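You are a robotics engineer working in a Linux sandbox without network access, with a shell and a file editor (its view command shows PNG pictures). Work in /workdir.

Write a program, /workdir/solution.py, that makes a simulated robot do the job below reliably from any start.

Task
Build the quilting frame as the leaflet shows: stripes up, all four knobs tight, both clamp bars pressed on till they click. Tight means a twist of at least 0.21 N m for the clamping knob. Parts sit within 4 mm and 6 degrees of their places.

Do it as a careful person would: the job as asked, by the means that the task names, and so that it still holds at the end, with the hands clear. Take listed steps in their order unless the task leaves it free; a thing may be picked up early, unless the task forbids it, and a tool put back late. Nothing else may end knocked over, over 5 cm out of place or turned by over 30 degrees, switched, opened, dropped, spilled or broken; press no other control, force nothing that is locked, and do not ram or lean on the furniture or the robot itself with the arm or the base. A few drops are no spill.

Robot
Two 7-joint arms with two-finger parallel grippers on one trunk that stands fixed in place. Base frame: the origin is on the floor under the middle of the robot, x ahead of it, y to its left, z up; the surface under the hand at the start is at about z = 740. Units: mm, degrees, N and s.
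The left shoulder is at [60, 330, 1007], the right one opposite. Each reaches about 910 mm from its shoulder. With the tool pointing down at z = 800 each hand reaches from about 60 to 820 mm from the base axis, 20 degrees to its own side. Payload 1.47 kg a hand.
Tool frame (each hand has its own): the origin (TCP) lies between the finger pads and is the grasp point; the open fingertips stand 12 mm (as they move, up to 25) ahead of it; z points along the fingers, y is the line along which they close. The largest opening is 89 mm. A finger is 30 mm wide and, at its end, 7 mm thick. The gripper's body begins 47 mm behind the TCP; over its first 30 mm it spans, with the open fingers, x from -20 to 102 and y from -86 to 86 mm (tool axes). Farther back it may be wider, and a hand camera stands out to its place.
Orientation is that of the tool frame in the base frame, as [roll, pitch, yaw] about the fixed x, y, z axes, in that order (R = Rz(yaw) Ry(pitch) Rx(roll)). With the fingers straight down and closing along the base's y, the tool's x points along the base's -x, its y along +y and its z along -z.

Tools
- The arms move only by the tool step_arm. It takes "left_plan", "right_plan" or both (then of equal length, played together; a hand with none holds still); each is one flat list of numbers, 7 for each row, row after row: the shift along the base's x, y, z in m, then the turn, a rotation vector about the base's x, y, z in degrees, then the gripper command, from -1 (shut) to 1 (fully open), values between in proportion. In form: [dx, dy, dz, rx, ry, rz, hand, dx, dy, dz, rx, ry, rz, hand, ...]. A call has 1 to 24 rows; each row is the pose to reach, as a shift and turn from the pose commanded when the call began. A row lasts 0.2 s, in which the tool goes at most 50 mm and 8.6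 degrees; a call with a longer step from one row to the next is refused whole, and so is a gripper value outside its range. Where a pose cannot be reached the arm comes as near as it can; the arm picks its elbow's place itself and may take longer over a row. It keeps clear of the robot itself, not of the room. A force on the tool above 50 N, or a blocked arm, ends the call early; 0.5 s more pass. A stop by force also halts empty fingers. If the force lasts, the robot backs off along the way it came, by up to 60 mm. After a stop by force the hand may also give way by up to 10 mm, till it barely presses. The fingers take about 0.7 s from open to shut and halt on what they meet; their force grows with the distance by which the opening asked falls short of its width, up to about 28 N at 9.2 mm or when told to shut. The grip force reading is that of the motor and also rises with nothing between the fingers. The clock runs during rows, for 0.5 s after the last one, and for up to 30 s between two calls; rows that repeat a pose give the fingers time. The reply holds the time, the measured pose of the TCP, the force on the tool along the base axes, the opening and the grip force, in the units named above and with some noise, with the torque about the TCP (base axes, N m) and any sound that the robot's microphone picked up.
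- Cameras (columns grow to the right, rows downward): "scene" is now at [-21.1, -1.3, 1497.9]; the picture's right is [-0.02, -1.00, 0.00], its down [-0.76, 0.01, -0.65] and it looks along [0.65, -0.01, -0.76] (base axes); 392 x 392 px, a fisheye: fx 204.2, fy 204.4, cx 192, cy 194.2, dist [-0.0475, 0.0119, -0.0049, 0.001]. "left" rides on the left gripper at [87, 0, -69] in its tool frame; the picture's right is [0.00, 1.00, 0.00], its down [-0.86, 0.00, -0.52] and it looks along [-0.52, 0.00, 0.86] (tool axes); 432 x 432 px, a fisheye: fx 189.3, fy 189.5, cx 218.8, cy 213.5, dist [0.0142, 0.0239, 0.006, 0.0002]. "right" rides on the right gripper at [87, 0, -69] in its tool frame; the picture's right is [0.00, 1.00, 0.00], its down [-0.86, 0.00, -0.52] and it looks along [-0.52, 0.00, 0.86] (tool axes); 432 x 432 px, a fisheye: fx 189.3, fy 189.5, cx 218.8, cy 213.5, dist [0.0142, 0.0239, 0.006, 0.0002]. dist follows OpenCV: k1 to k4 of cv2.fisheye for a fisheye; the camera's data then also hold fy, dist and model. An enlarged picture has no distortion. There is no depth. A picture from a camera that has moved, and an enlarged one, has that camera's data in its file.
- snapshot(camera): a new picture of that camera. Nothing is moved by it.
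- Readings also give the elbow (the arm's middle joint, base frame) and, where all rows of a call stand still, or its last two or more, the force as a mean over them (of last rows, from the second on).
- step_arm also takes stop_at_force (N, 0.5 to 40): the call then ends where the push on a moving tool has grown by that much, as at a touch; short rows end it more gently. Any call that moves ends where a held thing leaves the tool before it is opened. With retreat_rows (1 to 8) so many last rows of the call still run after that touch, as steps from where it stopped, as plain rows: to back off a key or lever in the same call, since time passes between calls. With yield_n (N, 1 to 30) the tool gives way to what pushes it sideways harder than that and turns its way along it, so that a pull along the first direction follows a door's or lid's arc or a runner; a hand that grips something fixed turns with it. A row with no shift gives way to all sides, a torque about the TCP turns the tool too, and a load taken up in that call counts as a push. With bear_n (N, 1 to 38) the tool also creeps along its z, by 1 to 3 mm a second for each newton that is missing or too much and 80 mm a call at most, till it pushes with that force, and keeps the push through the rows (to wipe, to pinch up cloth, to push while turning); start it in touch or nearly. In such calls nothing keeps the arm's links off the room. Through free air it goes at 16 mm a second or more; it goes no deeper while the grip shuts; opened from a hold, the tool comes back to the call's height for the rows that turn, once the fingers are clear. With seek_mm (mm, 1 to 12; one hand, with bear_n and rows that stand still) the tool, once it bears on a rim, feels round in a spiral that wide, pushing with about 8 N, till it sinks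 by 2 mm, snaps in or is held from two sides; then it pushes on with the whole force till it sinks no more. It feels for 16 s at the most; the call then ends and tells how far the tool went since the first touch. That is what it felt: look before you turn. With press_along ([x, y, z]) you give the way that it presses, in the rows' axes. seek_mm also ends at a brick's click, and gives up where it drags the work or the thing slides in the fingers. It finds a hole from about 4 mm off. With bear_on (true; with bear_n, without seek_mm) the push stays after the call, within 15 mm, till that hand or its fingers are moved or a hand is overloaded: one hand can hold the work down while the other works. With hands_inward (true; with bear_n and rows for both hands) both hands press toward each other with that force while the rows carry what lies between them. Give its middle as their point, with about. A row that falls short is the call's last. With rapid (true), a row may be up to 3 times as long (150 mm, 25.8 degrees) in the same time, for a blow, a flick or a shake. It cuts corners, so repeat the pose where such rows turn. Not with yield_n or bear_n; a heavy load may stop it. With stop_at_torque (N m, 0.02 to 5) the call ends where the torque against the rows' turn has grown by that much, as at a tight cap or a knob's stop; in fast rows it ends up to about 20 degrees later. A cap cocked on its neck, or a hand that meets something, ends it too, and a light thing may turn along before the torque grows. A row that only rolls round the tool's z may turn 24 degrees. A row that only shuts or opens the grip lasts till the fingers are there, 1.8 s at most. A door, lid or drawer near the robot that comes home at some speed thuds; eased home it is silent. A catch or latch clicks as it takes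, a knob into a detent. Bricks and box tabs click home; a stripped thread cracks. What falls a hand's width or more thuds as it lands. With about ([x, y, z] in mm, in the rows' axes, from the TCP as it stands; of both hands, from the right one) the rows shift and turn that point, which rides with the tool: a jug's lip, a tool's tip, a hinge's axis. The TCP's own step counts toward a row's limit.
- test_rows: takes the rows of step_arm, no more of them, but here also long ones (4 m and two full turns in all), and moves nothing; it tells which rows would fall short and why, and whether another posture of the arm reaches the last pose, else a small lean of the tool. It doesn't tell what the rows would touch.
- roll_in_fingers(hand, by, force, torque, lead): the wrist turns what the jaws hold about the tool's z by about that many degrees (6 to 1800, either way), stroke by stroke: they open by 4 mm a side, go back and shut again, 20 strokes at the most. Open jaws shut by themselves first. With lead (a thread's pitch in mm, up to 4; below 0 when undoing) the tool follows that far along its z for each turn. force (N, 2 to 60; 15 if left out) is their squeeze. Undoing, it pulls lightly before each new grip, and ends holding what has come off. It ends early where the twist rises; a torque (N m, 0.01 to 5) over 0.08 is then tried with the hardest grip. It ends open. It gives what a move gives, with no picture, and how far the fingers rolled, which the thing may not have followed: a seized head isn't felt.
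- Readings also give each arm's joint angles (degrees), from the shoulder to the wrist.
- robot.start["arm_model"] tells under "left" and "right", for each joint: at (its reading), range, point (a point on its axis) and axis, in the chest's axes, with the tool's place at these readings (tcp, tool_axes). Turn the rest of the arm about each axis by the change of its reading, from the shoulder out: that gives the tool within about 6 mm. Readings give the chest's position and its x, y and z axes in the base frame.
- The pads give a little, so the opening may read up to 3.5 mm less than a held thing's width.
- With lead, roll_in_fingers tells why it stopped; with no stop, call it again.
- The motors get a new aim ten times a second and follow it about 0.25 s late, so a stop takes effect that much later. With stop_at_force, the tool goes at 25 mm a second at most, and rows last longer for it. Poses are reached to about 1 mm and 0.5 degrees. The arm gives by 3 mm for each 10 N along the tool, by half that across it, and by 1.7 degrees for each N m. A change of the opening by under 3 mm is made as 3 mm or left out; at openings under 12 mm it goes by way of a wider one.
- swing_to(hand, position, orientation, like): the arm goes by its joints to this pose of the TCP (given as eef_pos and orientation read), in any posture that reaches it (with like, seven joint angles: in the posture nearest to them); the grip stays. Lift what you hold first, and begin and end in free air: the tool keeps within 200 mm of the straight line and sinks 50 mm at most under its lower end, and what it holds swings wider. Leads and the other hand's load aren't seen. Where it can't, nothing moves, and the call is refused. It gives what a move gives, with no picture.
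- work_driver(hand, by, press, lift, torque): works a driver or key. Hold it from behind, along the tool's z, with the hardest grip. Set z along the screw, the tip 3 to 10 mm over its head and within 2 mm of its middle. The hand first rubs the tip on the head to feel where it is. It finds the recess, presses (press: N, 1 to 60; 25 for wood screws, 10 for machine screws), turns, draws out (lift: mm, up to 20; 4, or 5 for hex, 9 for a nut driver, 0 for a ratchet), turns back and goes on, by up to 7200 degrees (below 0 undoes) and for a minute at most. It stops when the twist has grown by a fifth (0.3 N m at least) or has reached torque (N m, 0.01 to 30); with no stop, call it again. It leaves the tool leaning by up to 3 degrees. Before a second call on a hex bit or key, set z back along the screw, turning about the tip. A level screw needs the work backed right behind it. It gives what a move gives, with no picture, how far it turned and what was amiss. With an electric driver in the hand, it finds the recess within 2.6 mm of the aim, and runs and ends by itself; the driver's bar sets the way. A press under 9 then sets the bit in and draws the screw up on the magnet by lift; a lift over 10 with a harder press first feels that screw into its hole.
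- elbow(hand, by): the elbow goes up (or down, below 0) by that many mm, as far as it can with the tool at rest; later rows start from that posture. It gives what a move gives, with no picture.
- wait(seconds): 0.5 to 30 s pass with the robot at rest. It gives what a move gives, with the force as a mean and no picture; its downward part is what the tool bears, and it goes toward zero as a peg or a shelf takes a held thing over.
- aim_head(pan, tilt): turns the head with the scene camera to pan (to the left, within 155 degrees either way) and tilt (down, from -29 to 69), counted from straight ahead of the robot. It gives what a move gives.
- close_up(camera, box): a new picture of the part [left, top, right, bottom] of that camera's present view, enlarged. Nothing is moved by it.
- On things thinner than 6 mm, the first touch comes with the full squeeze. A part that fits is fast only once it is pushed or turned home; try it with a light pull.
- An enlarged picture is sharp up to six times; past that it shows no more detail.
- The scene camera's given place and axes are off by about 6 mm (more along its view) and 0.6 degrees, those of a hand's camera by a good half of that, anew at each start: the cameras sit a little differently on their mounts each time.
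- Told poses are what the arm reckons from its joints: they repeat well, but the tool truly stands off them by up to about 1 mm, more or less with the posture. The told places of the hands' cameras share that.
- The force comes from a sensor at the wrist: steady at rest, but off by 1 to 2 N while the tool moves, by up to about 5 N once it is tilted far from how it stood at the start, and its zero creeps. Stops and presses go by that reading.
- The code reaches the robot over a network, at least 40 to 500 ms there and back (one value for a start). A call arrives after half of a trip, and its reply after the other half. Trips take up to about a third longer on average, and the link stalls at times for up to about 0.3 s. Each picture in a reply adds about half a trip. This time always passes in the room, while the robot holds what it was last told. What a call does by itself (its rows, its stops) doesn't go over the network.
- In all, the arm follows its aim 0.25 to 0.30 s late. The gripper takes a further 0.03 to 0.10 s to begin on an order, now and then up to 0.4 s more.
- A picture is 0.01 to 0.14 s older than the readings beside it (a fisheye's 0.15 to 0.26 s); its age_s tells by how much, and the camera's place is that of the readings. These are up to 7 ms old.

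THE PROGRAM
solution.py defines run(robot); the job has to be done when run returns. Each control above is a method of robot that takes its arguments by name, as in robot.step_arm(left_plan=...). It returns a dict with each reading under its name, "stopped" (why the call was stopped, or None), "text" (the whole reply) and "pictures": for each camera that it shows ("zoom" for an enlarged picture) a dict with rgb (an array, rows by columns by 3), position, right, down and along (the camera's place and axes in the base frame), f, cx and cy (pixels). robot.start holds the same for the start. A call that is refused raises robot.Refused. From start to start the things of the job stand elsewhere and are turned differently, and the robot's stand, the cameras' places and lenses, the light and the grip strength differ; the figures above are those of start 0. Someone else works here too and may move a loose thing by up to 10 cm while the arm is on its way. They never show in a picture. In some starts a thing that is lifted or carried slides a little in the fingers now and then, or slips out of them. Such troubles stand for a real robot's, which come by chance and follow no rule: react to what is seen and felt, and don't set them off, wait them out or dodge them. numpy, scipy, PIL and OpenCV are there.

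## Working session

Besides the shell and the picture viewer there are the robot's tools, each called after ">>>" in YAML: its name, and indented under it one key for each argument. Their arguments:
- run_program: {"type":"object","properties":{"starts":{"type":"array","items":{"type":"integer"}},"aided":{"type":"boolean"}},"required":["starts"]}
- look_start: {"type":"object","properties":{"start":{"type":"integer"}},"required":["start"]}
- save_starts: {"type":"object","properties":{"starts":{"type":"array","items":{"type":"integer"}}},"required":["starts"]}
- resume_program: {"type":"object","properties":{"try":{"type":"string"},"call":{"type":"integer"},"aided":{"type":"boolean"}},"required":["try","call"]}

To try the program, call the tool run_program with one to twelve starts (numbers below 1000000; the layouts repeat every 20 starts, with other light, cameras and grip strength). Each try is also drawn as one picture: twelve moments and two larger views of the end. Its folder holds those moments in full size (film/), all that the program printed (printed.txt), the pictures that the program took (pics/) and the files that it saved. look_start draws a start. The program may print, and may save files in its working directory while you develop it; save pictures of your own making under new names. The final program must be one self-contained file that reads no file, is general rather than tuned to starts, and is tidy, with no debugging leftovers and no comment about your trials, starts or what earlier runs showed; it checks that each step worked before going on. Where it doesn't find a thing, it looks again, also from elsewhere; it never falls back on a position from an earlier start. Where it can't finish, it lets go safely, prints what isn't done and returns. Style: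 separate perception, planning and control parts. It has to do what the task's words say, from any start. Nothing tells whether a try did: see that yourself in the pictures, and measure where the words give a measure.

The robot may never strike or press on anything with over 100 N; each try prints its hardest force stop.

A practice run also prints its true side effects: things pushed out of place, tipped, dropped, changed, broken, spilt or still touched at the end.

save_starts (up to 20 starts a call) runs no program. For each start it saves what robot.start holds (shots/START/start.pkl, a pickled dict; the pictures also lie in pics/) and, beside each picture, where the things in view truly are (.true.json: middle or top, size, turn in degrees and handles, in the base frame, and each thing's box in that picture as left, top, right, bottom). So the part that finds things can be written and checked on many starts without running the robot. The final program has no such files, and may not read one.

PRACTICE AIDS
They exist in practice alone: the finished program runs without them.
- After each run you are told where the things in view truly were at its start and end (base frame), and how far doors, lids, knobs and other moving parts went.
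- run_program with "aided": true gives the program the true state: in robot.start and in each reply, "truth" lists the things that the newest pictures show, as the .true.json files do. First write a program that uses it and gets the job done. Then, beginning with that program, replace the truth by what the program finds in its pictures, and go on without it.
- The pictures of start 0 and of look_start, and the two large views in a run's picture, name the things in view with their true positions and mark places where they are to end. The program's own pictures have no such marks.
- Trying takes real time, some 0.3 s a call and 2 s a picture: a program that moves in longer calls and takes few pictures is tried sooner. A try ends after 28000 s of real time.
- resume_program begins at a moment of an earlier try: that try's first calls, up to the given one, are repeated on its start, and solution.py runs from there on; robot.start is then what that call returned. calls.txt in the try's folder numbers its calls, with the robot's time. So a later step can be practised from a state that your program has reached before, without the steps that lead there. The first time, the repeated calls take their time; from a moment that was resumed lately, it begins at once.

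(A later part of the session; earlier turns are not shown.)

```bash
cd /workdir && cat src/b_perception.py
```

```text
# ======================================================================================
# Perception: fitting the models to pictures
# ======================================================================================

RANDOM = np.random.default_rng(0)
DIRECTIONS = 8                      # edge directions told apart
LEVELS = 5                          # sizes of the evidence maps, each half of the one before
UNKNOWN = 0.3                       # evidence where the picture shows nothing of the table
MAT_COLOUR = np.array([0, 0.36, 0.26], np.float32)
NUDGES = motion(np.r_[np.zeros((1, 6)), 0.01 * np.eye(6)])
ON_FLAT = np.array([1, 1, 0.02, 0, 0, 1])       # the freedom of a thing that lies flat


def ramp(value, low, high):
    return np.clip((value - low) / (high - low), 0, 1)


def smoothed(rgb):
    return cv2.GaussianBlur(rgb.astype(np.float32), (0, 0), 0.7) + 12


def opposed(rgb):
    """Brightness, warmth (red against blue) and magenta (red and blue against green) of each pixel."""
    red, green, blue = rgb.transpose(2, 0, 1)
    return np.dstack([(red + green + blue) / 3, red - blue, (red + blue) / 2 - green])


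def colour_cast(rgb):
    """The camera's colour cast, judged by the mat; None where too little of it is in view."""
    colours = opposed(np.log(smoothed(rgb))).reshape(-1, 3)
    mat = colours[(colours[:, 2] > 0.17) & (colours[:, 1] > 0.1)]
    return (np.median(mat, 0) - MAT_COLOUR) * np.float32([0, 1, 1]) if len(mat) > 0.03 * len(colours) else None


def paint_maps(colours, hole_pixels):
    """How much each pixel looks like each paint."""
    bright, warm, magenta = colours.transpose(2, 0, 1)
    violet = magenta - 0.7 * warm
    size = int(hole_pixels) | 1
    dent = cv2.morphologyEx(bright, cv2.MORPH_BLACKHAT, np.ones((size, size), np.uint8))
    timber = ramp(warm, 0.08, 0.2) * ramp(magenta, 0.13, 0.06)
    neutral = ramp(abs(magenta), 0.13, 0.07)
    return [timber * ramp(magenta, 0.06, -0.02), timber * ramp(magenta, -0.08, -0.03),
            ramp(magenta, 0.1, 0.18) * ramp(violet, 0.2, 0.1), ramp(magenta, 0.1, 0.2) * ramp(violet, 0.09, 0.2),
            ramp(-magenta - 0.5 * warm, 0.1, 0.3) * ramp(magenta, -0.05, -0.13), neutral * ramp(warm, 0.1, -0.03),
            neutral * ramp(warm, 0.25, 0.12) * ramp(warm, -0.45, -0.3), ramp(dent, 0.12, 0.4)]


def edge_maps(image):
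    """How strong an edge runs through each pixel in each direction."""
    dx, dy = (cv2.Sobel(image, cv2.CV_32F, *order, scale=1 / 8) for order in ((1, 0), (0, 1)))
    xx, yy, xy = (dx * dx).sum(2), (dy * dy).sum(2), (dx * dy).sum(2)
    strength = np.sqrt(xx + yy)
    crest = ramp(strength / (cv2.dilate(strength, np.ones((3, 3))) + 1e-6), 0.5, 0.85)
    strength, across = ramp(strength, 0.012, 0.06) * crest, np.arctan2(2 * xy, xx - yy)
    return [strength * ramp(-np.cos(across - 2 * np.pi * k / DIRECTIONS), 0.55, 0.9) for k in range(DIRECTIONS)]


def blocked(eye, points, solids, margin):
    """Which points lie behind one of the solids, each grown by the margin, as seen from the eye."""
    rays = points - eye
    result = np.zeros(len(points), bool)
    for planes in solids:
        height, rate = planes[:, :3] @ eye + planes[:, 3] - margin, rays @ planes[:, :3].T
        meet = -height / np.where(abs(rate) < 1e-9, 1e-9, rate)
        result |= np.where(rate <= -1e-9, meet, 0).max(1) < np.where(rate > -1e-9, meet, 1).min(1).clip(max=1)
    return result


def camera_pose(picture):
    return pose_from(picture["position"], [picture[name] for name in ("right", "down", "along")])


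def fisheye_pixels(picture, rays):
    """Where rays, given in the camera's axes, fall in a fisheye picture."""
    radius = np.maximum(length(rays[..., :2]), 1e-9)
    angle = np.arctan2(radius, rays[..., 2])
    scale = angle * np.polyval(np.r_[picture["dist"][::-1], 1], np.minimum(angle, 1.5) ** 2) / radius
    return rays[..., :2] * scale[..., None] * [picture["f"], picture["fy"]] + [picture["cx"], picture["cy"]]


class View:
    """A pinhole picture with maps of its edges and paints."""

    def __init__(self, rgb, cast, camera, focal, centre, distance, hand=(), shown=True):
        self.camera, self.eye, self.focal, self.centre = camera, camera[:3, 3], focal, np.array(centre)
        self.hand = list(hand)
        colours, linear = opposed(np.log(smoothed(rgb))) - cast, opposed(smoothed(rgb))
        self.image = linear * np.float32([1, 1, 2]) / cv2.GaussianBlur(linear[..., 0], (0, 0), 12)[..., None]
        self.size = np.array(colours.shape[1::-1])
        coarse = self.rays(np.stack(np.meshgrid(*(np.arange(2, n, 4) for n in self.size)), -1))
        covered = blocked(self.eye, self.eye + 500 * coarse.reshape(-1, 3), self.hand, 1.0).reshape(coarse.shape[:2])
        self.shown = (cv2.resize(covered.astype(np.uint8), tuple(self.size)) == 0) & shown
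        maps = np.dstack(edge_maps(self.image) + paint_maps(colours, 30 * focal / distance))
        maps[~self.shown] = UNKNOWN
        maps[[0, -1]] = maps[:, [0, -1]] = UNKNOWN
        self.maps = [(255 * maps).astype(np.uint8)]
        for _ in range(1, LEVELS):
            self.maps.append(cv2.pyrDown(cv2.dilate(self.maps[-1], np.ones((3, 3)))))

    @classmethod
    def overhead(cls, picture, camera, cast, middle, hand=(), pixels=640, mm=1.4):
        """A fisheye picture redrawn as if it were taken straight down, around a point of the table."""
        eye = camera[:3, 3]
        level, height = placed(turn(X, 180), eye), eye[2] - MAT_TOP
        centre = pixels / 2 - (middle[:2] - eye[:2]) * [1, -1] / mm
        u, v = np.meshgrid(np.arange(pixels) - centre[0], np.arange(pixels) - centre[1])
        source = fisheye_pixels(picture, np.dstack([u, -v, np.full(u.shape, -height / mm)]) @ camera[:3, :3])
        rgb = cv2.remap(picture["rgb"], source.astype(np.float32), None, cv2.INTER_CUBIC)
        side = len(picture["rgb"])
        shown = length(source - side / 2) < 0.48 * side
        return cls(rgb, cast, level, height / mm, centre, height, hand, shown)

    def rays(self, pixels):
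        flat = (pixels - self.centre) / self.focal
        return unit(np.concatenate([flat, np.ones_like(flat[..., :1])], -1)) @ self.camera[:3, :3].T

    def project(self, points):
        local = (points - self.eye) @ self.camera[:3, :3]
        return local[..., :2] * (self.focal / np.maximum(local[..., 2:], 1)) + self.centre

    def scale(self, point):
        """Pixels for each mm at that point."""
        return self.focal / max((point - self.eye) @ self.camera[:3, 2], 30)

    def sees(self, points):
        pixels = self.project(points)
        inside = ((pixels > 3) & (pixels < self.size - 4)).all(-1)
        u, v = np.clip(pixels, 0, self.size - 1).astype(int).T
        return inside & self.shown[v, u]

    def evidence(self, pixels, channel, level):
        maps = self.maps[level]
        cell = np.clip(pixels / 2 ** level + 0.5, 0, np.array(maps.shape[1::-1]) - 1).astype(np.int32)
        return maps[cell[..., 1], cell[..., 0], channel] / np.float32(255)

    def visible(self, shape, pose, others=()):
        """The shape cut down to the samples that this view shows."""
        def exposed(points):
            world = carry(pose, points)
            return self.sees(world) & ~blocked(eye, points, shape.solids, -0.4) & ~blocked(self.eye, world, others, -0.4)

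        eye = carry(inverse(pose), self.eye)
        edges = shape.edges[outlined(shape.edges, eye)]
        skin = (unit(eye - shape.skin[:, 0]) * shape.skin[:, 1]).sum(1) > 0.15
        skin[skin] = exposed(shape.skin[skin, 0])
        return Shape(rounded(edges[exposed(edges[:, 0])], eye), shape.skin[skin], shape.paint[skin], shape.solids)


def outlined(edges, eye):
    """Which edge samples show as a line from the eye (or eyes): outlines, and creases seen squarely."""
    sight = unit(eye[..., None, :] - edges[:, 0])
    first, second = (sight * edges[:, 2]).sum(-1), (sight * edges[:, 3]).sum(-1)
    bend = (edges[:, 2] * edges[:, 3]).sum(1)
    return (first * second < 0) | (np.minimum(first, second) > 0.2) & ((bend < 0.5) | (bend > 0.9999))


def rounded(edges, eye):
    """The edge samples moved to where their rounding shows them from the eye."""
    point, tangent, first, second, inward = edges.transpose(1, 0, 2)
    outward, aside = unit(first + second), unit(np.cross(eye - point, tangent))
    aside *= np.sign((aside * outward).sum(1, keepdims=True))
    crease = ((eye - point) * first).sum(1) * ((eye - point) * second).sum(1) > 0
    point = point + inward + length(inward)[:, None] / np.sqrt(2) * np.where(crease[:, None], outward, aside)
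    return np.stack([point, tangent, first, second, 0 * inward], 1)


def pixels_at(view, poses, points):
    return view.project(points @ poses[:, :3, :3].transpose(0, 2, 1) + poses[:, None, :3, 3])


def eyes_at(view, poses):
    return ((view.eye - poses[:, None, :3, 3]) @ poses[:, :3, :3])[:, 0]


def paint_score(view, shape, poses, level):
    """For each pose, how well the paints in the picture agree with the shape, from 0 to 1."""
    facing = eyes_at(view, poses) @ shape.skin[:, 1].T > (shape.skin[:, 0] * shape.skin[:, 1]).sum(1)
    weight = facing / np.bincount(shape.paint, minlength=len(PAINTS))[shape.paint] ** 0.75
    seen = view.evidence(pixels_at(view, poses, shape.skin[:, 0]), DIRECTIONS + shape.paint, level)
    return ((seen * weight).sum(1) + 0.1 * UNKNOWN) / (weight.sum(1) + 0.1)


def edge_score(view, shape, poses, level, weight):
    """For each pose, how much of the shape's edges the picture shows, from 0 to 1."""
    pixels = pixels_at(view, poses, shape.edges[:, 0])
    tangent = pixels_at(view, poses, shape.edges[:, 0] + shape.edges[:, 1]) - pixels
    direction = np.rint(np.arctan2(tangent[..., 1], tangent[..., 0]) * DIRECTIONS / np.pi).astype(int) % DIRECTIONS
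    return ((view.evidence(pixels, direction, level) * weight).sum(1) + 3 * UNKNOWN) / (weight.sum(-1) + 3)


def thinned(shape, edges, each_paint):
    """The shape with at most so many edge samples, and so many skin samples of each paint."""
    def some(indices, count):
        return RANDOM.permutation(indices)[:count]

    skin = np.concatenate([some(np.flatnonzero(shape.paint == paint), each_paint) for paint in PAINTS])
    return Shape(some(shape.edges, edges), shape.skin[skin], shape.paint[skin], shape.solids)


def climb(views, shape, pose, spread, others=()):
    """A random search, from wide to narrow, for the pose near this one that the views support best."""
    reach = spread[:3].max()
    for index in range(int(np.clip(np.log(reach / 0.4) / np.log(1.3), 3, 16))):
        if index % 3 == 0:
            shown = [thinned(view.visible(shape, pose, others), 110, 16) for view in views]
            moves = [(pixels_at(view, pose @ NUDGES, part.edges[:, 0]) / view.scale(pose[:3, 3])).reshape(7, -1)
                     for view, part in zip(views, shown)]
            slopes = np.concatenate([move[1:] - move[0] for move in moves], 1) / 0.01
            stiffness = slopes @ slopes.T / max(slopes.shape[1], 1)
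        scatter = inverse(np.diag(1 / np.maximum(spread, 1e-3) ** 2) + stiffness / reach ** 2)
        steps = RANDOM.normal(size=(190, 6)) @ np.linalg.cholesky(scatter).T
        steps[:41] = np.outer(np.linspace(-4, 4, 41), spread * [1, 0, 0, 0, 0, 0])
        poses, total = pose @ motion(steps), 0
        for view, part in zip(views, shown):
            level = int(np.clip(np.log2(reach * view.scale(pose[:3, 3]) / 1.2), 0, LEVELS - 1))
            total += 2 * edge_score(view, part, poses, level, np.ones(len(part.edges)))
            total += paint_score(view, part, poses, max(level - 1, 0))
        slide = steps[np.argmax(total[:41] - 1e-3 * abs(np.arange(-20, 21)))]
        step = steps[41 + np.argsort(total[41:])[-6:]].mean(0)
        pose, reach = pose @ motion(slide if abs(slide[0]) > 2 * reach else step), reach / 1.3
    return pose


def find_edges(view, edges, pose, window):
    """For each edge sample the picture's edge within the window: pixel, normal, pixels per mm and strength."""
    points, tangents = carry(pose, edges[:, 0]), edges[:, 1] @ pose[:3, :3].T
    pixels = view.project(points)
    tangent = unit(view.project(points + 0.1 * tangents) - pixels)
    normal = tangent[:, ::-1] * [-1, 1]
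    aside = unit(np.cross(view.eye - points, tangents))
    scale = 10 * abs(((view.project(points + 0.1 * aside) - pixels) * normal).sum(1))
    window = np.maximum(window * scale, 1.2)[:, None]
    half = int(min(2 * window.max(), 40)) + 2
    offsets = np.arange(-half, half + 1.0)
    grid = (pixels[:, None, None] + offsets[:, None, None] * normal[:, None, None]
            + np.array([-1.5, 0, 1.5])[:, None] * tangent[:, None, None]).reshape(len(edges), -1, 2)
    profile = cv2.remap(view.image, grid.astype(np.float32), None, cv2.INTER_LINEAR, borderMode=cv2.BORDER_REPLICATE)
    profile = profile.reshape(len(edges), -1, 3, 3).mean(2)
    slope = length(profile[:, 2:] - profile[:, :-2]) / 2
    before, here, after, offsets = slope[:, :-2], slope[:, 1:-1], slope[:, 2:], offsets[2:-2]
    merit = np.sqrt(np.minimum(here, 0.15)) * (here >= after) * (here > before) * np.exp(-0.5 * (offsets / window) ** 2)
    best = np.arange(len(edges)), merit.argmax(1)
    exact = 0.5 * (before[best] - after[best]) / np.minimum(before[best] - 2 * here[best] + after[best], -1e-6)
    found = pixels + (offsets[best[1]] + np.clip(exact, -0.5, 0.5))[:, None] * normal
    return found, normal, scale, ramp(here[best], 0.012, 0.06) * (merit[best] > 0)


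def refine(views, shape, pose, spread, others=(), expected=None):
    """The pose that lays the shape's edges on those of the pictures, held near the expected one by the spread."""
    expected = pose if expected is None else expected
    for window in (2.0, 1.4, 1.0, 0.7, 0.5):
        shown = [(view, view.visible(shape, pose, others).edges) for view in views]
        matches = [(view, edges[:, 0], find_edges(view, edges, pose, window)) for view, edges in shown if len(edges)]
        for _ in range(3):
            matrix = np.diag(1 / np.maximum(spread, 1e-3) ** 2)
            pull = -matrix @ step_of(inverse(expected) @ pose)
            for view, points, (found, normal, scale, strength) in matches:
                misses = ((pixels_at(view, pose @ NUDGES, points) - found) * normal).sum(-1) / scale
                slopes, noise = (misses[1:] - misses[0]) / 0.01, np.hypot(0.6, 1.0 / scale)
                weight = strength / noise ** 2 / (1 + (misses[0] / np.maximum(0.5 * window, 0.5 / scale)) ** 2)
                matrix += slopes * weight @ slopes.T
                pull -= slopes * weight @ misses[0]
            pose = pose @ motion(np.linalg.solve(matrix, pull))
    return pose


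def edge_hits(view, edges, pose):
    """For each edge sample, how well the picture shows an edge just there, from 0 to 1."""
    found, _, scale, strength = find_edges(view, edges, pose, 0.5)
    miss = length(found - view.project(carry(pose, edges[:, 0])))
    return np.sqrt(strength) * ramp(miss / np.maximum(0.5 * scale, 0.8), 2, 1)


def support(views, shape, pose, others=()):
    """How well the views bear a pose out, from 0 to 1, and the weight of the evidence for it."""
    hits, paints = [np.zeros(0)], []
    for view in views:
        part = view.visible(shape, pose, others)
        if len(part.edges):
            hits.append(edge_hits(view, part.edges, pose))
            paints.append(paint_score(view, part, pose[None], 0)[0])
    hits = np.concatenate(hits)
    if len(hits) < 15:
        return 0.0, -np.inf
    paint = np.mean(paints)
    return float(hits.mean() * ramp(paint, 0.1, 0.65)), float((hits - 0.5).sum() + len(hits) * (paint - 0.8) / 2)


def best_fit(views, shape, starts, spread, others=()):
    """The best pose found from any of the starts, and its support."""
    fits = []
    for start in starts:
        pose = refine(views, shape, climb(views, shape, start, spread, others), spread, others)
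        fits.append((pose, *support(views, shape, pose, others)))
    return max(fits, key=lambda fit: fit[2])[:2]


def spreads(mm, degrees):
    return np.repeat([mm, degrees], 3).astype(float)


def lying(kind, lay, yaw, floor):
    """The pose of a thing that lies in that way on a floor, over the origin."""
    pose = turn(Z, yaw) @ turn(Y, lay[1]) @ turn(X, lay[0])
    return placed(pose, [0, 0, floor - carry(pose, kind.shape.points)[:, 2].min()])


def sweep(view, kind, lay, floor, spots, others):
    """The best few poses of a thing that lies in one way, out of all headings and spots."""
    def rough_score(part, poses, weight):
        return edge_score(view, part, poses, level, weight) * paint_score(view, part, poses, level - 1)

    pose, shape = lying(kind, lay, 0, floor), kind.shape
    above = carry(inverse(pose), [0, 0, 1e6])
    edges, skin = (~blocked(above, part[:, 0], shape.solids, -0.4) for part in (shape.edges, shape.skin))
    shape = Shape(shape.edges[edges], shape.skin[skin], shape.paint[skin], shape.solids)
    few, many = thinned(shape, 0, 10), thinned(shape, 160, 24)
    few.edges = RANDOM.permutation(shape.edges[outlined(shape.edges, above)])[:24]
    radius = length(carry(placed(pose, 0), shape.points)[:, :2]).max()
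    level = 2 if radius < 200 else 3
    spots = np.c_[spots, np.full(len(spots), pose[2, 3])]
    spots = spots[view.sees(spots)]
    paints = set(shape.paint) - {DARK}
    spots = spots[np.max([view.evidence(view.project(spots), DIRECTIONS + paint, 2) for paint in paints], 0) > 0.5]
    spots = spots[~blocked(view.eye, spots + 8 * Z, others, -3)]
    trials = []
    for yaw in np.arange(0, (360 if any(lay) else kind.symmetry) + 1e-3, min(np.degrees(2.5 * 2 ** level / radius), 30)):
        poses = placed(np.tile(turn(Z, yaw) @ pose, (len(spots), 1, 1)), spots)
        trials.append(poses[np.argsort(rough_score(few, poses, np.ones(len(few.edges))))[-80:]])
    poses = np.concatenate(trials)
    scores = np.concatenate([rough_score(many, chunk, outlined(many.edges, eyes_at(view, chunk)))
                             for chunk in np.array_split(poses, 6)])
    best = []
    for index in np.argsort(-scores)[:600]:
        if all(length(poses[index, :3, 3] - other[:3, 3]) > 14 for other, _ in best):
            best.append((poses[index], scores[index]))
    return best


def search(views, kind, spots, floors, lays, known):
    """Things of one kind that wide views show at these spots, apart from known things; the likeliest first."""
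    others, shape, found = solids_of(known), kind.shape, []
    spread = spreads(5, 10) * ([1, 1, 0.3, 0.4, 0.4, 1] if kind in PARTS else ON_FLAT)
    for view in views:
        starts = [start for lay in lays for floor in floors for start in sweep(view, kind, lay, floor, spots, others)]
        for start, _ in sorted(starts, key=lambda start: -start[1])[:2 * kind.count + 2 * len(lays)]:
            pose, score = best_fit([view], shape, [start], spread, others)
            if carry(pose, shape.points)[:, 2].min() > TABLE_TOP - 7:
                found.append(Thing(kind, pose, score * trust(view, shape, pose, others)))
    found = distinct(found, known)[:2 * kind.count + 2]
    for thing in found:
        weights = np.array([trust(view, shape, thing.pose, others) ** 4 for view in views])
        scores = [best_fit([view], shape, [thing.pose], spread * 0.6, others)[1] if weight > 0.05 else 0
                  for view, weight in zip(views, weights)]
        thing.score = (thing.score + weights @ scores) / (1 + weights.sum())
    return distinct(found, known)


def trust(view, shape, pose, others):
    """How good a look a view gives at a thing: whole and from above is best."""
    points = carry(pose, shape.edges[outlined(shape.edges, carry(inverse(pose), view.eye)), 0])
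    shown = np.mean(view.sees(points) & ~blocked(view.eye, points, others, -1))
    return ramp(shown, 0.1, 0.9) * ramp(angle_between(view.eye - pose[:3, 3], Z), 100, 35)


def distinct(things, known):
    kept = []
    for thing in sorted(things, key=lambda thing: -thing.score):
        if not any(overlap(thing, other) for other in kept + list(known)):
            kept.append(thing)
    return kept


def solids_of(things):
    return [planes for thing in things for planes in thing.shape.solids]


def overlap(first, second):
    """Whether two things would take up much the same room."""
    points = first.shape.points
    inside = np.min([depth(planes, points) for planes in second.shape.solids], 0)
    return np.mean(inside < 5) > 0.3 if first.kind is second.kind else np.mean(inside < -3) > 0.08


def find_mat(views):
    """The mat, from the rectangle around the maroon that overhead views show."""
    points = []
    for view in views:
        maroon = cv2.erode(view.maps[0][..., DIRECTIONS + MAROON], np.ones((7, 7))) > 200
        rays = view.rays(np.argwhere(maroon)[::5, ::-1])
        steep = rays[:, 2] < -0.55
        points.append((view.eye + rays[steep] * ((MAT_TOP - view.eye[2]) / rays[steep, 2:]))[:, :2])
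    points = np.concatenate(points).astype(np.float32)
    if len(points) < 1000:
        return None
    middle, size, angle = cv2.minAreaRect(points)
    yaw = wrap(2 * (angle + 90 * (size[0] > size[1]))) / 2
    return Thing(MAT, shift(*middle, MAT_TOP) @ turn(Z, yaw), 1.0)


def find_leaflet(views, mat, known):
    """The leaflet, which stands somewhere behind the mat."""
    starts = [mat.pose @ shift(x, y, TABLE_TOP - MAT_TOP) for x in (190, 230) for y in range(-160, 161, 80)]
    return Thing(LEAFLET, *best_fit(views, LEAFLET.shape, starts, np.array([20, 35, 0, 0, 0, 5]), solids_of(known)))


def attitudes(kind):
    """Turns of a part after which it may look much the same from afar."""
    if kind is KNOB:
        return [turn(Z, yaw) @ turn(X, roll) for roll, count in ((0, 1), (55, 5), (110, 6), (180, 1))
                for yaw in np.arange(count) * 360 / count]
    if kind is LEG:
        return [turn(Z, yaw) for yaw in (0, 30, 60)]
    return [turn(X, roll) for roll in {BAR: range(0, 360, 45), LONG_RAIL: (0, 180)}.get(kind, (0,))]


def peg_evidence(views, pose, others):
    """How much speaks for a clamp bar's pegs being where this pose puts them; zero where they are hidden."""
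    total = 0.0
    for view in views:
        pegs = view.visible(Shape(BAR_PEGS.edges, BAR_PEGS.skin, BAR_PEGS.paint, BAR.shape.solids), pose, others)
        if len(pegs.edges):
            total += (edge_hits(view, pegs.edges, pose) + paint_score(view, pegs, pose[None], 0) - 0.4).sum()
    return total


def pin_down(views, thing, mm, others=()):
    """The thing's pose from close views, when it is known to within about so many mm."""
    shape, starts = thing.kind.shape, [thing.pose @ attitude for attitude in attitudes(thing.kind)]
    pose, _ = best_fit(views, shape, starts * (1 + (len(starts) < 3)), spreads(mm, 15), others)
    if thing.kind is BAR:
        pose = max(pose, pose @ turn(X, 180), key=lambda pose: peg_evidence(views, pose, others))
    return Thing(thing.kind, *best_fit(views, shape, [pose, pose], spreads(2.5, 6), others))


def calibrate(views, base):
    """The correction to a hand camera's told pose that makes its views of the base agree, and the base."""
    corners = np.array([[x, y, 11] for x in (-72, 72) for y in (-115, 115)], float)
    seen = []
    for view in views:
        pose, score = best_fit([view], BASE.shape, [base.pose] * 4, np.array([8, 8, 8, 0.5, 0.5, 1.5]))
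        if score > 0.72:
            seen.append((view.camera, carry(inverse(view.camera) @ pose, corners)))

    def base_pose(values):
        return base.pose @ motion([values[6], values[7], 0, 0, 0, values[8]])

    def misses(values):
        wanted = carry(base_pose(values), corners)
        errors = [carry(camera @ motion(values[:6]), points) - wanted for camera, points in seen]
        return np.r_[np.ravel(errors) / 0.5, values[:6] / spreads(4, 0.4)]

    if len(seen) < 3:
        return None
    fit = least_squares(misses, np.zeros(9), loss="soft_l1")
    return (motion(fit.x[:6]), base_pose(fit.x)) if abs(fit.fun).mean() < 1.5 else None


def tiles(pixels, pad, side, widest):
    """One or two square boxes of a picture that cover these pixels."""
    longer = pixels[:, np.ptp(pixels, axis=0).argmax()]
    first = longer <= (longer.min() + longer.max()) / 2
    for group in [pixels[first], pixels[~first]] if np.ptp(longer) > widest else [pixels]:
        half = np.clip(np.ptp(group, axis=0).max() / 2 + pad, 36, 130)
        middle = np.clip((group.min(0) + group.max(0)) / 2, half, side - 1 - half)
        yield [int(value) for value in (*(middle - half), *(middle + half))]


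def levelled(pose):
    return placed(turn_onto(pose[:3, 2], Z) @ pose, pose[:3, 3])


def displacement(shape, first, second):
    """How far the farthest point of a shape moves from one pose to another."""
    return length(carry(first, shape.points) - carry(second, shape.points)).max()


def fit_resting(views, thing, others):
    """The exact pose of a loose part; one that is nearly level on the mat or the table is taken to be so."""
    shape = thing.kind.shape
    pose = refine(views, shape, thing.pose, spreads(1.5, 2), others)
    if thing.kind.two_sided and pose[2, 2] < 0:
        pose = pose @ turn(X, 180)
    level = levelled(pose)
    bottom = carry(level, shape.points)[:, 2].min()
    for floor in (MAT_TOP, TABLE_TOP):
        if displacement(shape, pose, level) < 2.5 and abs(bottom - floor) < 3.5:
            return refine(views, shape, shift(0, 0, floor - bottom) @ level, np.array([2, 2, 0.2, 0.1, 0.1, 3]), others)
    return pose


def fit_held(views, tool, load, others):
    """The pose in the tool frame of a part in the fingers, which may have slid or turned, and its support."""
    pads = shift(0, 0, 18)
    shape, start = load.kind.shape.at(inverse(pads) @ load.pose), tool @ pads
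    pose = refine(views, shape, start, np.array([1.5, 1.0, 0.3, 1.0, 2.0, 1.0]), others)
    score, evidence = support(views, shape, pose, others)
    is_long = load.kind.symmetry == 180
    rolls = (0, 0) + (0, -25, 25, -50, 50) * (load.kind is BAR) + (-65, 65, -90, 90) * (is_long and score < 0.5)
    slides = (6, 12, 18) * (load.kind is LEG and score < 0.88)
    starts = [start @ turn(X, roll) for roll in rolls] + [start @ shift(0, 0, mm) for mm in slides]
    other, other_score = best_fit(views, shape, starts, np.array([12 if is_long else 3, 1, 3, 8, 8, 2]), others)
    if support(views, shape, other, others)[1] > evidence + 8:
        pose, score = other, other_score
    return inverse(tool) @ pose @ inverse(pads) @ load.pose, score


def fit_frame(views, shape, pose, mm, others):
    """The pose of something that stands level at a known height, and its support."""
    found, score = best_fit(views, shape, [pose] * 2, spreads(mm, mm / 3) * ON_FLAT, others)
    return placed(levelled(found), [*found[:2, 3], pose[2, 3]]), score
```

```bash
cd /workdir && cat src/c_planning.py
```

```text
# ======================================================================================
# Planning: the frame, free room, grasps and ways
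# ======================================================================================

SIDES = {"left": 1, "right": -1}
DOWN = turn(Y, 180)                 # the tool pointing down, its camera toward the robot
WRIST_RANGE = 160.0                 # how far the last joint is turned either way
HALF_TABLE = 590.0                  # the hands stay this near to the middle of the mat
ELBOW_ROOM = 425.0                  # and the right elbow this near, as a wall runs along that end of the table
LOOKING_OPENING = 50.0
SHOULDERS = {side: np.array([60, 330 * sign, 1007]) for side, sign in SIDES.items()}
COLUMNS = [prism(circle(160, x, y, 12), TABLE_TOP, z + 80, GREY, 60) for x, y, z in SHOULDERS.values()]


@dataclass(eq=False)
class Slot:
    """The place of one part, in the base's own axes."""
    kind: Kind
    seat: np.ndarray
    entry: float        # how far above its seat the part first meets its guide
    stop: float         # how far above its seat it comes to rest before it is screwed or pressed home
    guide: Shape        # what it goes into or onto
    filled: bool = False
    fast: bool = False  # its part has been screwed tight or has clicked

    @property
    def shape(self):
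        return self.kind.shape.at(self.seat)

    def lies_on(self, other):
        mine, theirs = self.shape.points[:, :2], other.shape.points[:, :2]
        shared = np.minimum(mine.max(0), theirs.max(0)) - np.maximum(mine.min(0), theirs.min(0))
        return self.seat[2, 3] > other.seat[2, 3] and (shared > 0).all()


def frame_slots():
    """All places, in the order of the leaflet."""
    def legs(xs, ys):
        return union(LEG.shape.at(shift(x, y, 49)) for x in xs for y in ys)

    xs, ys, lengthwise = (-72, 72), (-115, 115), turn(Z, 90)
    rails = {x: shift(x, 0, 88) @ lengthwise for x in xs}
    return ([Slot(LEG, shift(x, y, 49), 16, 0, BASE.shape) for x in xs for y in ys]
            + [Slot(SHORT_RAIL, shift(0, y, 76), 34, 0, legs(xs, [y])) for y in ys]
            + [Slot(LONG_RAIL, rails[x], 22, 0, legs([x], ys)) for x in xs]
            + [Slot(KNOB, shift(x, y, 102.5), 10, 7.5, legs([x], [y])) for x in xs for y in ys]
            + [Slot(BAR, shift(0, 0, 12) @ rails[x], 8, 2, LONG_RAIL.shape.at(rails[x])) for x in xs])


class Scene:
    """What is known of the table: the frame so far, the loose parts and the things around them."""

    def __init__(self, base):
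        self.base, self.mat = base, Thing(MAT, placed(base.pose, [*base.position[:2], MAT_TOP]))
        self.slots, self.loose, self.props = frame_slots(), [], []

    def seat(self, slot):
        return self.base.pose @ slot.seat

    def open_slots(self, kind):
        return [slot for slot in self.slots if slot.kind is kind and not slot.filled]

    def frame(self):
        """The base with the parts fitted so far, in its own axes."""
        return BASE.shape + union(slot.shape for slot in self.slots if slot.filled)

    def topmost(self):
        """The filled slots that no other fitted part lies on."""
        filled = [slot for slot in self.slots if slot.filled]
        return [slot for slot in filled if not any(other.lies_on(slot) for other in filled)]

    def things(self, but=None):
        fitted = [Thing(slot.kind, self.seat(slot)) for slot in self.slots if slot.filled]
        return [thing for thing in [self.base] + fitted + self.props + self.loose if thing is not but]

    def rise(self, slot, pose):
        """How far the highest end of a part is above its seat in the slot."""
        local = inverse(self.seat(slot)) @ pose
        ends = slot.kind.shape.points * [1, 1, 0]
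        return carry(local, ends)[:, 2].max() if slot.kind is not KNOB else local[2, 3]

    def slot_around(self, part):
        """The open slot that a part has already entered, if any."""
        for slot in self.open_slots(part.kind):
            offset = part.position - self.seat(slot)[:3, 3]
            askew = abs(part.pose[:3, 0] @ self.seat(slot)[:3, 1]) if part.kind.symmetry == 180 else 0
            if length(offset[:2]) < 4 and offset[2] < slot.entry and tilt(part.pose) < 10 and askew < 0.05:
                return slot
        return None


def cloud(points, margin):
    """Points, each with the room that it needs."""
    return np.c_[points, np.broadcast_to(margin, len(points))]


@lru_cache(maxsize=None)
def hand_cloud(opening, closed):
    """The hand as it closes from one opening to another; the fingertips may come nearest to things."""
    points = hand_shape(opening).points + (fingertip(closed) - fingertip(opening)) * Z
    return cloud(points, np.interp(fingertip(closed) - points[:, 2], [0, 6, 40, 80], [0.8, 2.5, 4, 7]))


class Room:
    """What the hand and its load have to keep clear of."""

    def __init__(self, scene, but=None):
        shapes = [thing.shape for thing in scene.things(but) + [scene.mat]] + COLUMNS
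        self.solids = [shape.solids for shape in shapes]
        self.low, self.high = (np.array([end(shape.points, 0) for shape in shapes]) for end in (np.min, np.max))
        self.middle = scene.mat.position[1]

    def clear(self, pose, body, spare=0.0):
        points, margin = carry(pose, body[:, :3]), body[:, 3] + spare
        if (points[:, 2] - margin).min() < TABLE_TOP or abs(points[:, 1] - self.middle).max() > HALF_TABLE:
            return False
        most = margin.max()
        near = (self.low < points.max(0) + most).all(1) & (self.high > points.min(0) - most).all(1)
        for index in np.flatnonzero(near):
            close = np.flatnonzero(points[:, 2] < self.high[index, 2] + most)
            close = close[((points[close] > self.low[index] - most) & (points[close] < self.high[index] + most)).all(1)]
            if any((depth(planes, points[close]) < margin[close]).any() for planes in self.solids[index]):
                return False
        return True

    def open_to(self, pose, body):
        """Whether the hand fits at a pose and can come to it from above."""
        return self.clear(pose, body) and all(self.clear(raised(backed(pose, 25), up), body) for up in (0, 35, 70))


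def raised(pose, mm):
    return shift(0, 0, mm) @ pose


def backed(tool, mm):
    return tool @ shift(0, 0, -mm)


def lean(tool):
    return angle_between(tool[:3, 2], -Z)


def tool_pose(position, yaw, leaning=(0, 0, 0)):
    return motion(np.r_[position, leaning]) @ turn(Z, yaw) @ DOWN


def coordinates(tool):
    """A tool pose as position, lean from straight down (a rotation vector) and yaw."""
    leaning = turn_onto(-Z, tool[:3, 2])
    return np.r_[tool[:3, 3], step_of(leaning)[3:], heading(-(leaning.T @ tool)[:3, 0])]


def line(start, end, mm=45.0):
    """Tool poses from one set of coordinates to another, one for each row, easing off at both ends."""
    change = end - start
    count = int(np.ceil(max(length(change[:3]) / mm, (length(change[3:6]) + abs(change[6])) / 8) - 1e-3))
    shares = np.r_[np.arange(0.5, count), count, count] / count if count else []
    return [tool_pose(point[:3], point[6], point[3:6]) for point in start + np.outer(shares, change)]


def straight(start, goal, mm=45.0):
    first, last = coordinates(start), coordinates(goal)
    last[6] = first[6] + wrap(last[6] - first[6])
    return line(first, last, mm)


def posture(side, tools):
    """About how far the wrist is from the shoulder, and the last joint's angle, at a tool pose (or poses)."""
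    axis = tools[..., :3, 2]
    flange = tools[..., :3, 3] - 247 * axis - SHOULDERS[side]
    forearm = unit(flange * [1, 1, 0]) - 0.3 * Z
    outward = unit(forearm - axis * (forearm * axis).sum(-1, keepdims=True))
    angle = np.arctan2((outward * tools[..., :3, 1]).sum(-1), (outward * tools[..., :3, 0]).sum(-1))
    return length(flange - 76 * outward), SIDES[side] * np.degrees(angle)


def wrist_room(side, tool):
    """How much nearer the wrist may come to the other arm's shoulder."""
    wrist = tool[:3, 3] - 200 * tool[:3, 2]
    return length((wrist - SHOULDERS[side] * [1, -1, 1])[:2]) - np.interp(wrist[2], [975, 1080, 1180], [172, 190, 215])


def strain(side, tool):
    """How awkward a tool pose is for an arm; infinite out of reach."""
    stretches, room = posture(side, np.array([tool, raised(tool, 40)]))[0], wrist_room(side, raised(tool, 60))
    folded, stretched = stretches.min(), stretches.max()
    if folded < 178 or stretched > 640 or room < 0:
        return np.inf
    return (lean(tool) / 20) ** 2 + max(stretched - 560, 230 - folded, 0) / 25 + max(50 - room, 0) / 10


def reach_cost(side, position):
    """How awkward a place is for an arm, with the tool leaning if need be."""
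    leans = [0 * X] + [angle * axis for angle in (20, -20, 35, -35) for axis in (X, Y)]
    return min(40, *(strain(side, tool_pose(position + 30 * Z, 0, leaning)) for leaning in leans))


def wrist_cost(side, tool, wanted=0.0):
    angle = posture(side, tool)[1]
    return abs(angle - wanted) / 150 + max(abs(angle) - WRIST_RANGE + 15, 0) / 5


def routes(start, goal, body, room):
    """Ways up, across and down, as low as is clear: level or sloping, with the tool turning the short or the long way."""
    def at_least(point, height):
        return np.r_[point[:2], max(point[2], height), point[3:]]

    first, last = coordinates(start), coordinates(goal)
    short, (lower, higher) = wrap(last[6] - first[6]), sorted((first[2], last[2]))
    for lowest, angle in itertools.product((higher, lower + 30, lower), (short, short - np.copysign(360, short))):
        last[6] = first[6] + angle
        for height in np.arange(lowest, higher + 260, 20):
            leave, arrive = at_least(first, height), at_least(last, height)
            if all(room.clear(pose, body, 12) for pose in line(leave, arrive, 30)):
                yield line(first, leave) + line(leave, arrive) + line(arrive, last)
                break


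def way_through(side, linkage, angles, start, stops, dip, body, room):
    """A path for an arm through these poses, or None; the last mm before each, the dip, run along the tool."""
    def leeway(tool, elbow):
        return np.array([elbow[1] - room.middle + ELBOW_ROOM, wrist_room(side, tool)])

    path = []
    for stop in stops:
        before = backed(stop, dip)
        for way in routes(start, before, body, room):
            way += [stop, stop, before] * (dip > 0)
            after = linkage.track(angles, way, leeway)
            if after is not None:
                break
        else:
            return None
        path, angles, start = path + way, after, before
    return path


def plain_stance(side, x, aside):
    """A tool pose high above the table, and the arm's joint angles there with the elbow straight up."""
    place = np.array([x, SIDES[side] * aside, 1080])
    yaw = outward_yaw(side, place)
    return tool_pose(place, yaw), np.array([SIDES[side] * wrap(180 - yaw), -23, 0, 121, 0, 82, 0])


def home(side):
    return plain_stance(side, 400, 220)


def parking(scene, side):
    """The stance beside the mat in which an arm is out of the other's way."""
    return plain_stance(side, 350, np.clip(SIDES[side] * scene.mat.position[1] + 470, 400, 600))


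def camera_at(position, yaw, leaning=(0, 0, 0)):
    """The tool pose that puts the hand's camera at a position."""
    return tool_pose(position, yaw, leaning) @ shift(*-CAMERA)


def outward_yaw(side, position):
    """The yaw at which the wrist is in the middle of its range."""
    return heading(position - SHOULDERS[side]) + 180


def look_pairs(scene, side, part, yaw):
    """Pairs of tool poses, side by side above a part, from which the camera sees it; the best first."""
    room, body = Room(scene), hand_cloud(LOOKING_OPENING, LOOKING_OPENING)
    points, others = part.shape.skin[:, 0], solids_of(scene.things(part))
    height = max(part.position[2] + 130, points[:, 2].max() + 90)
    middle = part.position[:2]
    for name, shoulder in SHOULDERS.items():
        outward = middle - shoulder[:2]
        middle = shoulder[:2] + unit(outward) * np.clip(length(outward), 250, 640 if name == side else np.inf)

    def pose_and_cost(extra, aside):
        for up in range(0, 160, 20):
            tool = tool_pose([*middle, height + up], yaw + extra) @ shift(0, aside, 0)
            if room.clear(tool, body, 14):
                hidden = blocked(carry(tool, CAMERA), points, others, -1).mean()
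                return tool, strain(side, tool) + wrist_cost(side, tool) + 10 * hidden + up / 50
        return None, np.inf

    pairs = []
    for extra, dislike in ((0, 0), (180, 3), (90, 5), (-90, 5)):
        options = [pose_and_cost(extra, aside) for aside in (-100, -50, 0, 50, 100)]
        pairs += [(dislike + abs(index - 1) + first[1] + second[1], [first[0], second[0]])
                  for index, (first, second) in enumerate(zip(options, options[2:]))]
    return [pair for cost, pair in sorted(pairs, key=lambda pair: pair[0]) if cost < np.inf]


@dataclass
class Grasp:
    cost: float
    tool: np.ndarray
    width: int
    opening: int

    @property
    def body(self):
        return hand_cloud(self.opening, self.width)


def closing_lines(part):
    """Directions along which the fingers can close on a part, each with a cost."""
    axes = part.pose[:3, :3].T
    if part.kind is KNOB:
        if abs(axes[2, 2]) > 0.985:
            return [(turn(Z, yaw)[:3, 0], 0) for yaw in range(0, 180, 15)]
        across = unit(np.cross(axes[2], Z))
        return [(carry(turn(Z, yaw), across), cost) for yaw, cost in ((0, 0), (15, 25), (-15, 25), (90, 80))]
    lines = []
    for axis in axes[list(part.kind.grip_axes)]:
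        slant = abs(90 - angle_between(axis, Z))
        lines += [(axis, 0)] * (slant < 50) + [(unit(axis * [1, 1, 0.5]), slant / 8)] * (15 < slant < 35)
        lines += [(unit(axis * [1, 1, 0]), slant / 4)] * (3 < slant < 55)
    return lines


def grasps(side, part):
    """Ways to take a part, the best first; those that leave the tool upright once the part is are liked."""
    found, points = [], part.shape.points
    for closing, cost in closing_lines(part):
        steepest = unit(closing * closing[2] - Z)
        square = angle_between(np.cross(closing, steepest), part.pose[:3, 2]) - 90
        pitches = {0, -8, 8, -15, 15, -30, 30, -45, 45, -55, 55, round(square) * (abs(square) < 25)}
        for pitch, sign in itertools.product(sorted(pitches), (1, -1)):
            tool, axis = np.eye(4), turn(closing, pitch)[:3, :3] @ steepest
            tool[:3, :3] = np.c_[np.cross(sign * closing, axis), sign * closing, axis]
            askew = min(angle_between(axis, -part.pose[:3, 2]), 90 if part.kind.symmetry == 180 else 180)
            for rank, hold in enumerate(carry(part.pose, part.kind.holds)):
                width = int(round(np.ptp(points[length(points - hold) < 19] @ closing)))
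                at_hold = backed(placed(tool, hold), fingertip(width))
                price = (cost + rank * (1 + rank / 6) + strain(side, at_hold) + wrist_cost(side, at_hold)
                         + (askew / 20) ** 2 + min(askew, 20) / 5)
                uphill = 9 * np.sign(tool[2, 0])
                bites = [(0, 4.5, 0), (0, 2.5, 1.5), (0, 0.5, 4)] + [(uphill, 3, 8), (uphill, 1, 10)] * (abs(pitch) > 5)
                found += [Grasp(price + shallow + narrow, at_hold @ shift(aside, 0, bite), width, width + 2 * gap)
                          for aside, bite, shallow in bites for gap, narrow in ((9, 0), (5, 1.2), (3, 6))]
    return sorted((grasp for grasp in found if grasp.cost < np.inf), key=lambda grasp: grasp.cost)


@dataclass
class Release:
    """Where the tool lets a part go: in a slot, or on a spot from which to take it again."""
    cost: float
    tool: np.ndarray
    opening: int
    slot: Slot | None = None


def roomy_opening(room, tool, width):
    """The widest useful opening for which the hand has room at a pose, or None."""
    return next((width + 2 * gap for gap in (9, 5) if room.open_to(tool, hand_cloud(width + 2 * gap, width))), None)


def insertions(scene, room, side, load, width, slot):
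    """Ways to put a held part (its pose is in the tool frame) into its slot, the best first."""
    is_knob = load.kind is KNOB
    tools = [scene.seat(slot) @ turn(Z, yaw) @ inverse(load.pose) for yaw in range(0, 360, load.kind.symmetry or 15)]
    if lean(tools[0]) > (10 if is_knob else 22) or length(load.position[:2]) > 56:
        return
    costs = [strain(side, raised(tool, slot.entry)) + wrist_cost(side, tool, SIDES[side] * 145 * is_knob) for tool in tools]
    for index in np.argsort(costs)[:18:3] if is_knob else np.argsort(costs):
        opening = costs[index] < np.inf and roomy_opening(room, raised(tools[index], 2), width)
        if opening:
            yield Release(costs[index], tools[index], opening, slot)


def free_spots(scene, part):
    """Spots of the mat that both arms reach, well away from other things and near to the part."""
    taken = np.concatenate([thing.shape.points for thing in scene.things(part)])
    distance = KDTree(taken[taken[:, 2] < 900, :2])
    spots = carry(scene.mat.pose, [[x, y, 0] for x in range(-125, 126, 25) for y in range(-375, 376, 25)])
    costs = [max(strain(side, tool_pose(spot + 30 * Z, 0)) for side in SIDES) + length(spot - part.position) / 150
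             + max(75 - distance.query(spot[:2])[0], 0) / 5 for spot in spots]
    best = []
    for index in np.argsort(costs):
        if len(best) < 8 and all(length(spots[index] - other) > 60 for other, _ in best):
            best.append((spots[index], costs[index]))
    return best


def way_out(scene, part):
    """The short slide over the table that gives a hemmed-in part most room."""
    distance = KDTree(np.concatenate([thing.shape.points for thing in scene.things(part)]))

    def room_after(slide):
        inward = -length((part.position + slide - scene.mat.position) / [40, 100, np.inf])
        return inward + sum(min(distance.query(part.shape.points + share * slide)[0].min(), 25) for share in (0.3, 1))

    return max((35 * turn(Z, yaw)[:3, 0] for yaw in range(0, 360, 20)), key=room_after)


def trestles(scene, kind):
    """Places where a long part can lie across two fitted ones, with room for a finger under it."""
    if kind is BAR and not scene.open_slots(KNOB):
        return [scene.base.pose @ shift(0, y, 111) for y in (-115, 115)]
    if kind is LONG_RAIL and not scene.open_slots(SHORT_RAIL):
        return [scene.base.pose @ shift(x, 0, 82) @ turn(Z, 90) for x in (-40, 0, 40)]
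    return []


def set_downs(scene, room, side, load, width, spots):
    """Ways to lay a held part down, as nearly upright as the hand has room for."""
    kind, body = load.kind, cloud(load.kind.shape.points, 9)
    upright = placed(inverse(load.pose), 0)
    toward = np.cross(upright[:3, 2], -Z) if 1 < lean(upright) < 179 else X
    if kind.symmetry == 180 and lean(upright) > 120:
        toward = X * np.sign(toward[0] or 1)
    for remaining in np.arange(0, lean(upright) + 10, 10):
        attitude = turn(toward, remaining)
        if lean(attitude @ upright) > 95:
            continue
        heights = carry(attitude, body[:, :3])[:, 2]
        places = [(cost, shift(*spot - heights.min() * Z) @ turn(Z, yaw)) for spot, cost in spots for yaw in range(0, 360, 30)]
        places += [(0, trestle @ shift(0, 0, -heights[abs(body[:, 0]) > 60].min()) @ turn(Z, yaw))
                   for trestle in trestles(scene, kind) for yaw in (0, 180)]
        tools = np.array([place @ attitude @ inverse(load.pose) for _, place in places])
        fits = [(carry(tool, hand_cloud(width + 10, width)[::7, :3])[:, 2].min() > MAT_TOP) for tool in tools[[0, -1]]]
        if not any(fits):
            continue
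        costs = [cost + strain(side, tool) + wrist_cost(side, tool) for (cost, _), tool in zip(places, tools)]
        count = 0
        for index in np.argsort(costs):
            tool = raised(tools[index], 1.5)
            opening = costs[index] < np.inf and count < 4 and roomy_opening(room, tool, width)
            if opening and room.clear(raised(tool, 16) @ load.pose, body):
                count += 1
                yield Release(20 + remaining + costs[index], tool, opening)


def releases(scene, room, side, load, width, slot, spots):
    """Ways to get rid of a held part: into the slot if that can be done, else down for a new grip."""
    direct = insertions(scene, room, side, load, width, slot) if slot else ()
    return itertools.chain(direct, set_downs(scene, room, side, load, width, spots))


def plan_moves(scene, side, part, slot, count):
    """Some grasps that the hand has room for, each with a release; the best first."""
    room, spots, plans, tried = Room(scene, part), free_spots(scene, part), [], set()
    for grasp in grasps(side, part):
        key = tuple(np.round(grasp.tool[:3, :3], 2).ravel())
        if key in tried or not room.open_to(grasp.tool, grasp.body):
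            continue
        tried.add(key)
        load = Thing(part.kind, inverse(grasp.tool) @ part.pose)
        options = releases(scene, room, side, load, grasp.width, slot, spots)
        plans += [(grasp, release) for release in itertools.islice(options, 2)]
        if len(tried) >= count:
            break
    return sorted(plans, key=lambda plan: plan[0].cost + plan[1].cost)


def next_task(scene, kind, setbacks):
    """Which arm takes which loose part to which slot, so that the other parts of the kind go well too."""
    def option(part, slot):
        seat = scene.seat(slot)[:3, 3]
        return min((reach_cost(side, part.position) + reach_cost(side, seat) / 2 + length(seat - part.position) / 100
                    - SIDES[side] * (seat + part.position)[1] / 1000 + 8 * setbacks[part, side], side) for side in SIDES)

    def urgency(pair):
        part = pair[0]
        tries = sum(setbacks[part, side] for side in SIDES)
        return tries // 2, part.position[2] < 830, tilt(part.pose) < 25, option(*pair)

    parts, slots = [part for part in scene.loose if part.kind is kind], scene.open_slots(kind)
    pairings = [list(zip(parts, order)) for order in itertools.permutations(slots)]
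    part, slot = min(min(pairings, key=lambda pairs: sum(option(*pair)[0] for pair in pairs)), key=urgency)
    return option(part, slot)[1], part, slot


def squared(hold, kind):
    """A part's pose in the tool frame once the pads have centred it and laid its nearest face flat."""
    if kind.grip_axes:
        axes = hold[:3, list(kind.grip_axes)].T
        axis = axes[abs(axes[:, 1]).argmax()]
        if abs(axis[1]) > 0.93:
            pads = shift(0, 0, 18)
            hold = pads @ turn_onto(axis, Y * np.sign(axis[1])) @ inverse(pads) @ hold
    points = carry(hold, kind.shape.points)
    between = points[(abs(points[:, 0]) < 15) & (points[:, 2] < 25), 1]
    return shift(0, -(between.min() + between.max()) / 2, 0) @ hold if len(between) else hold
```

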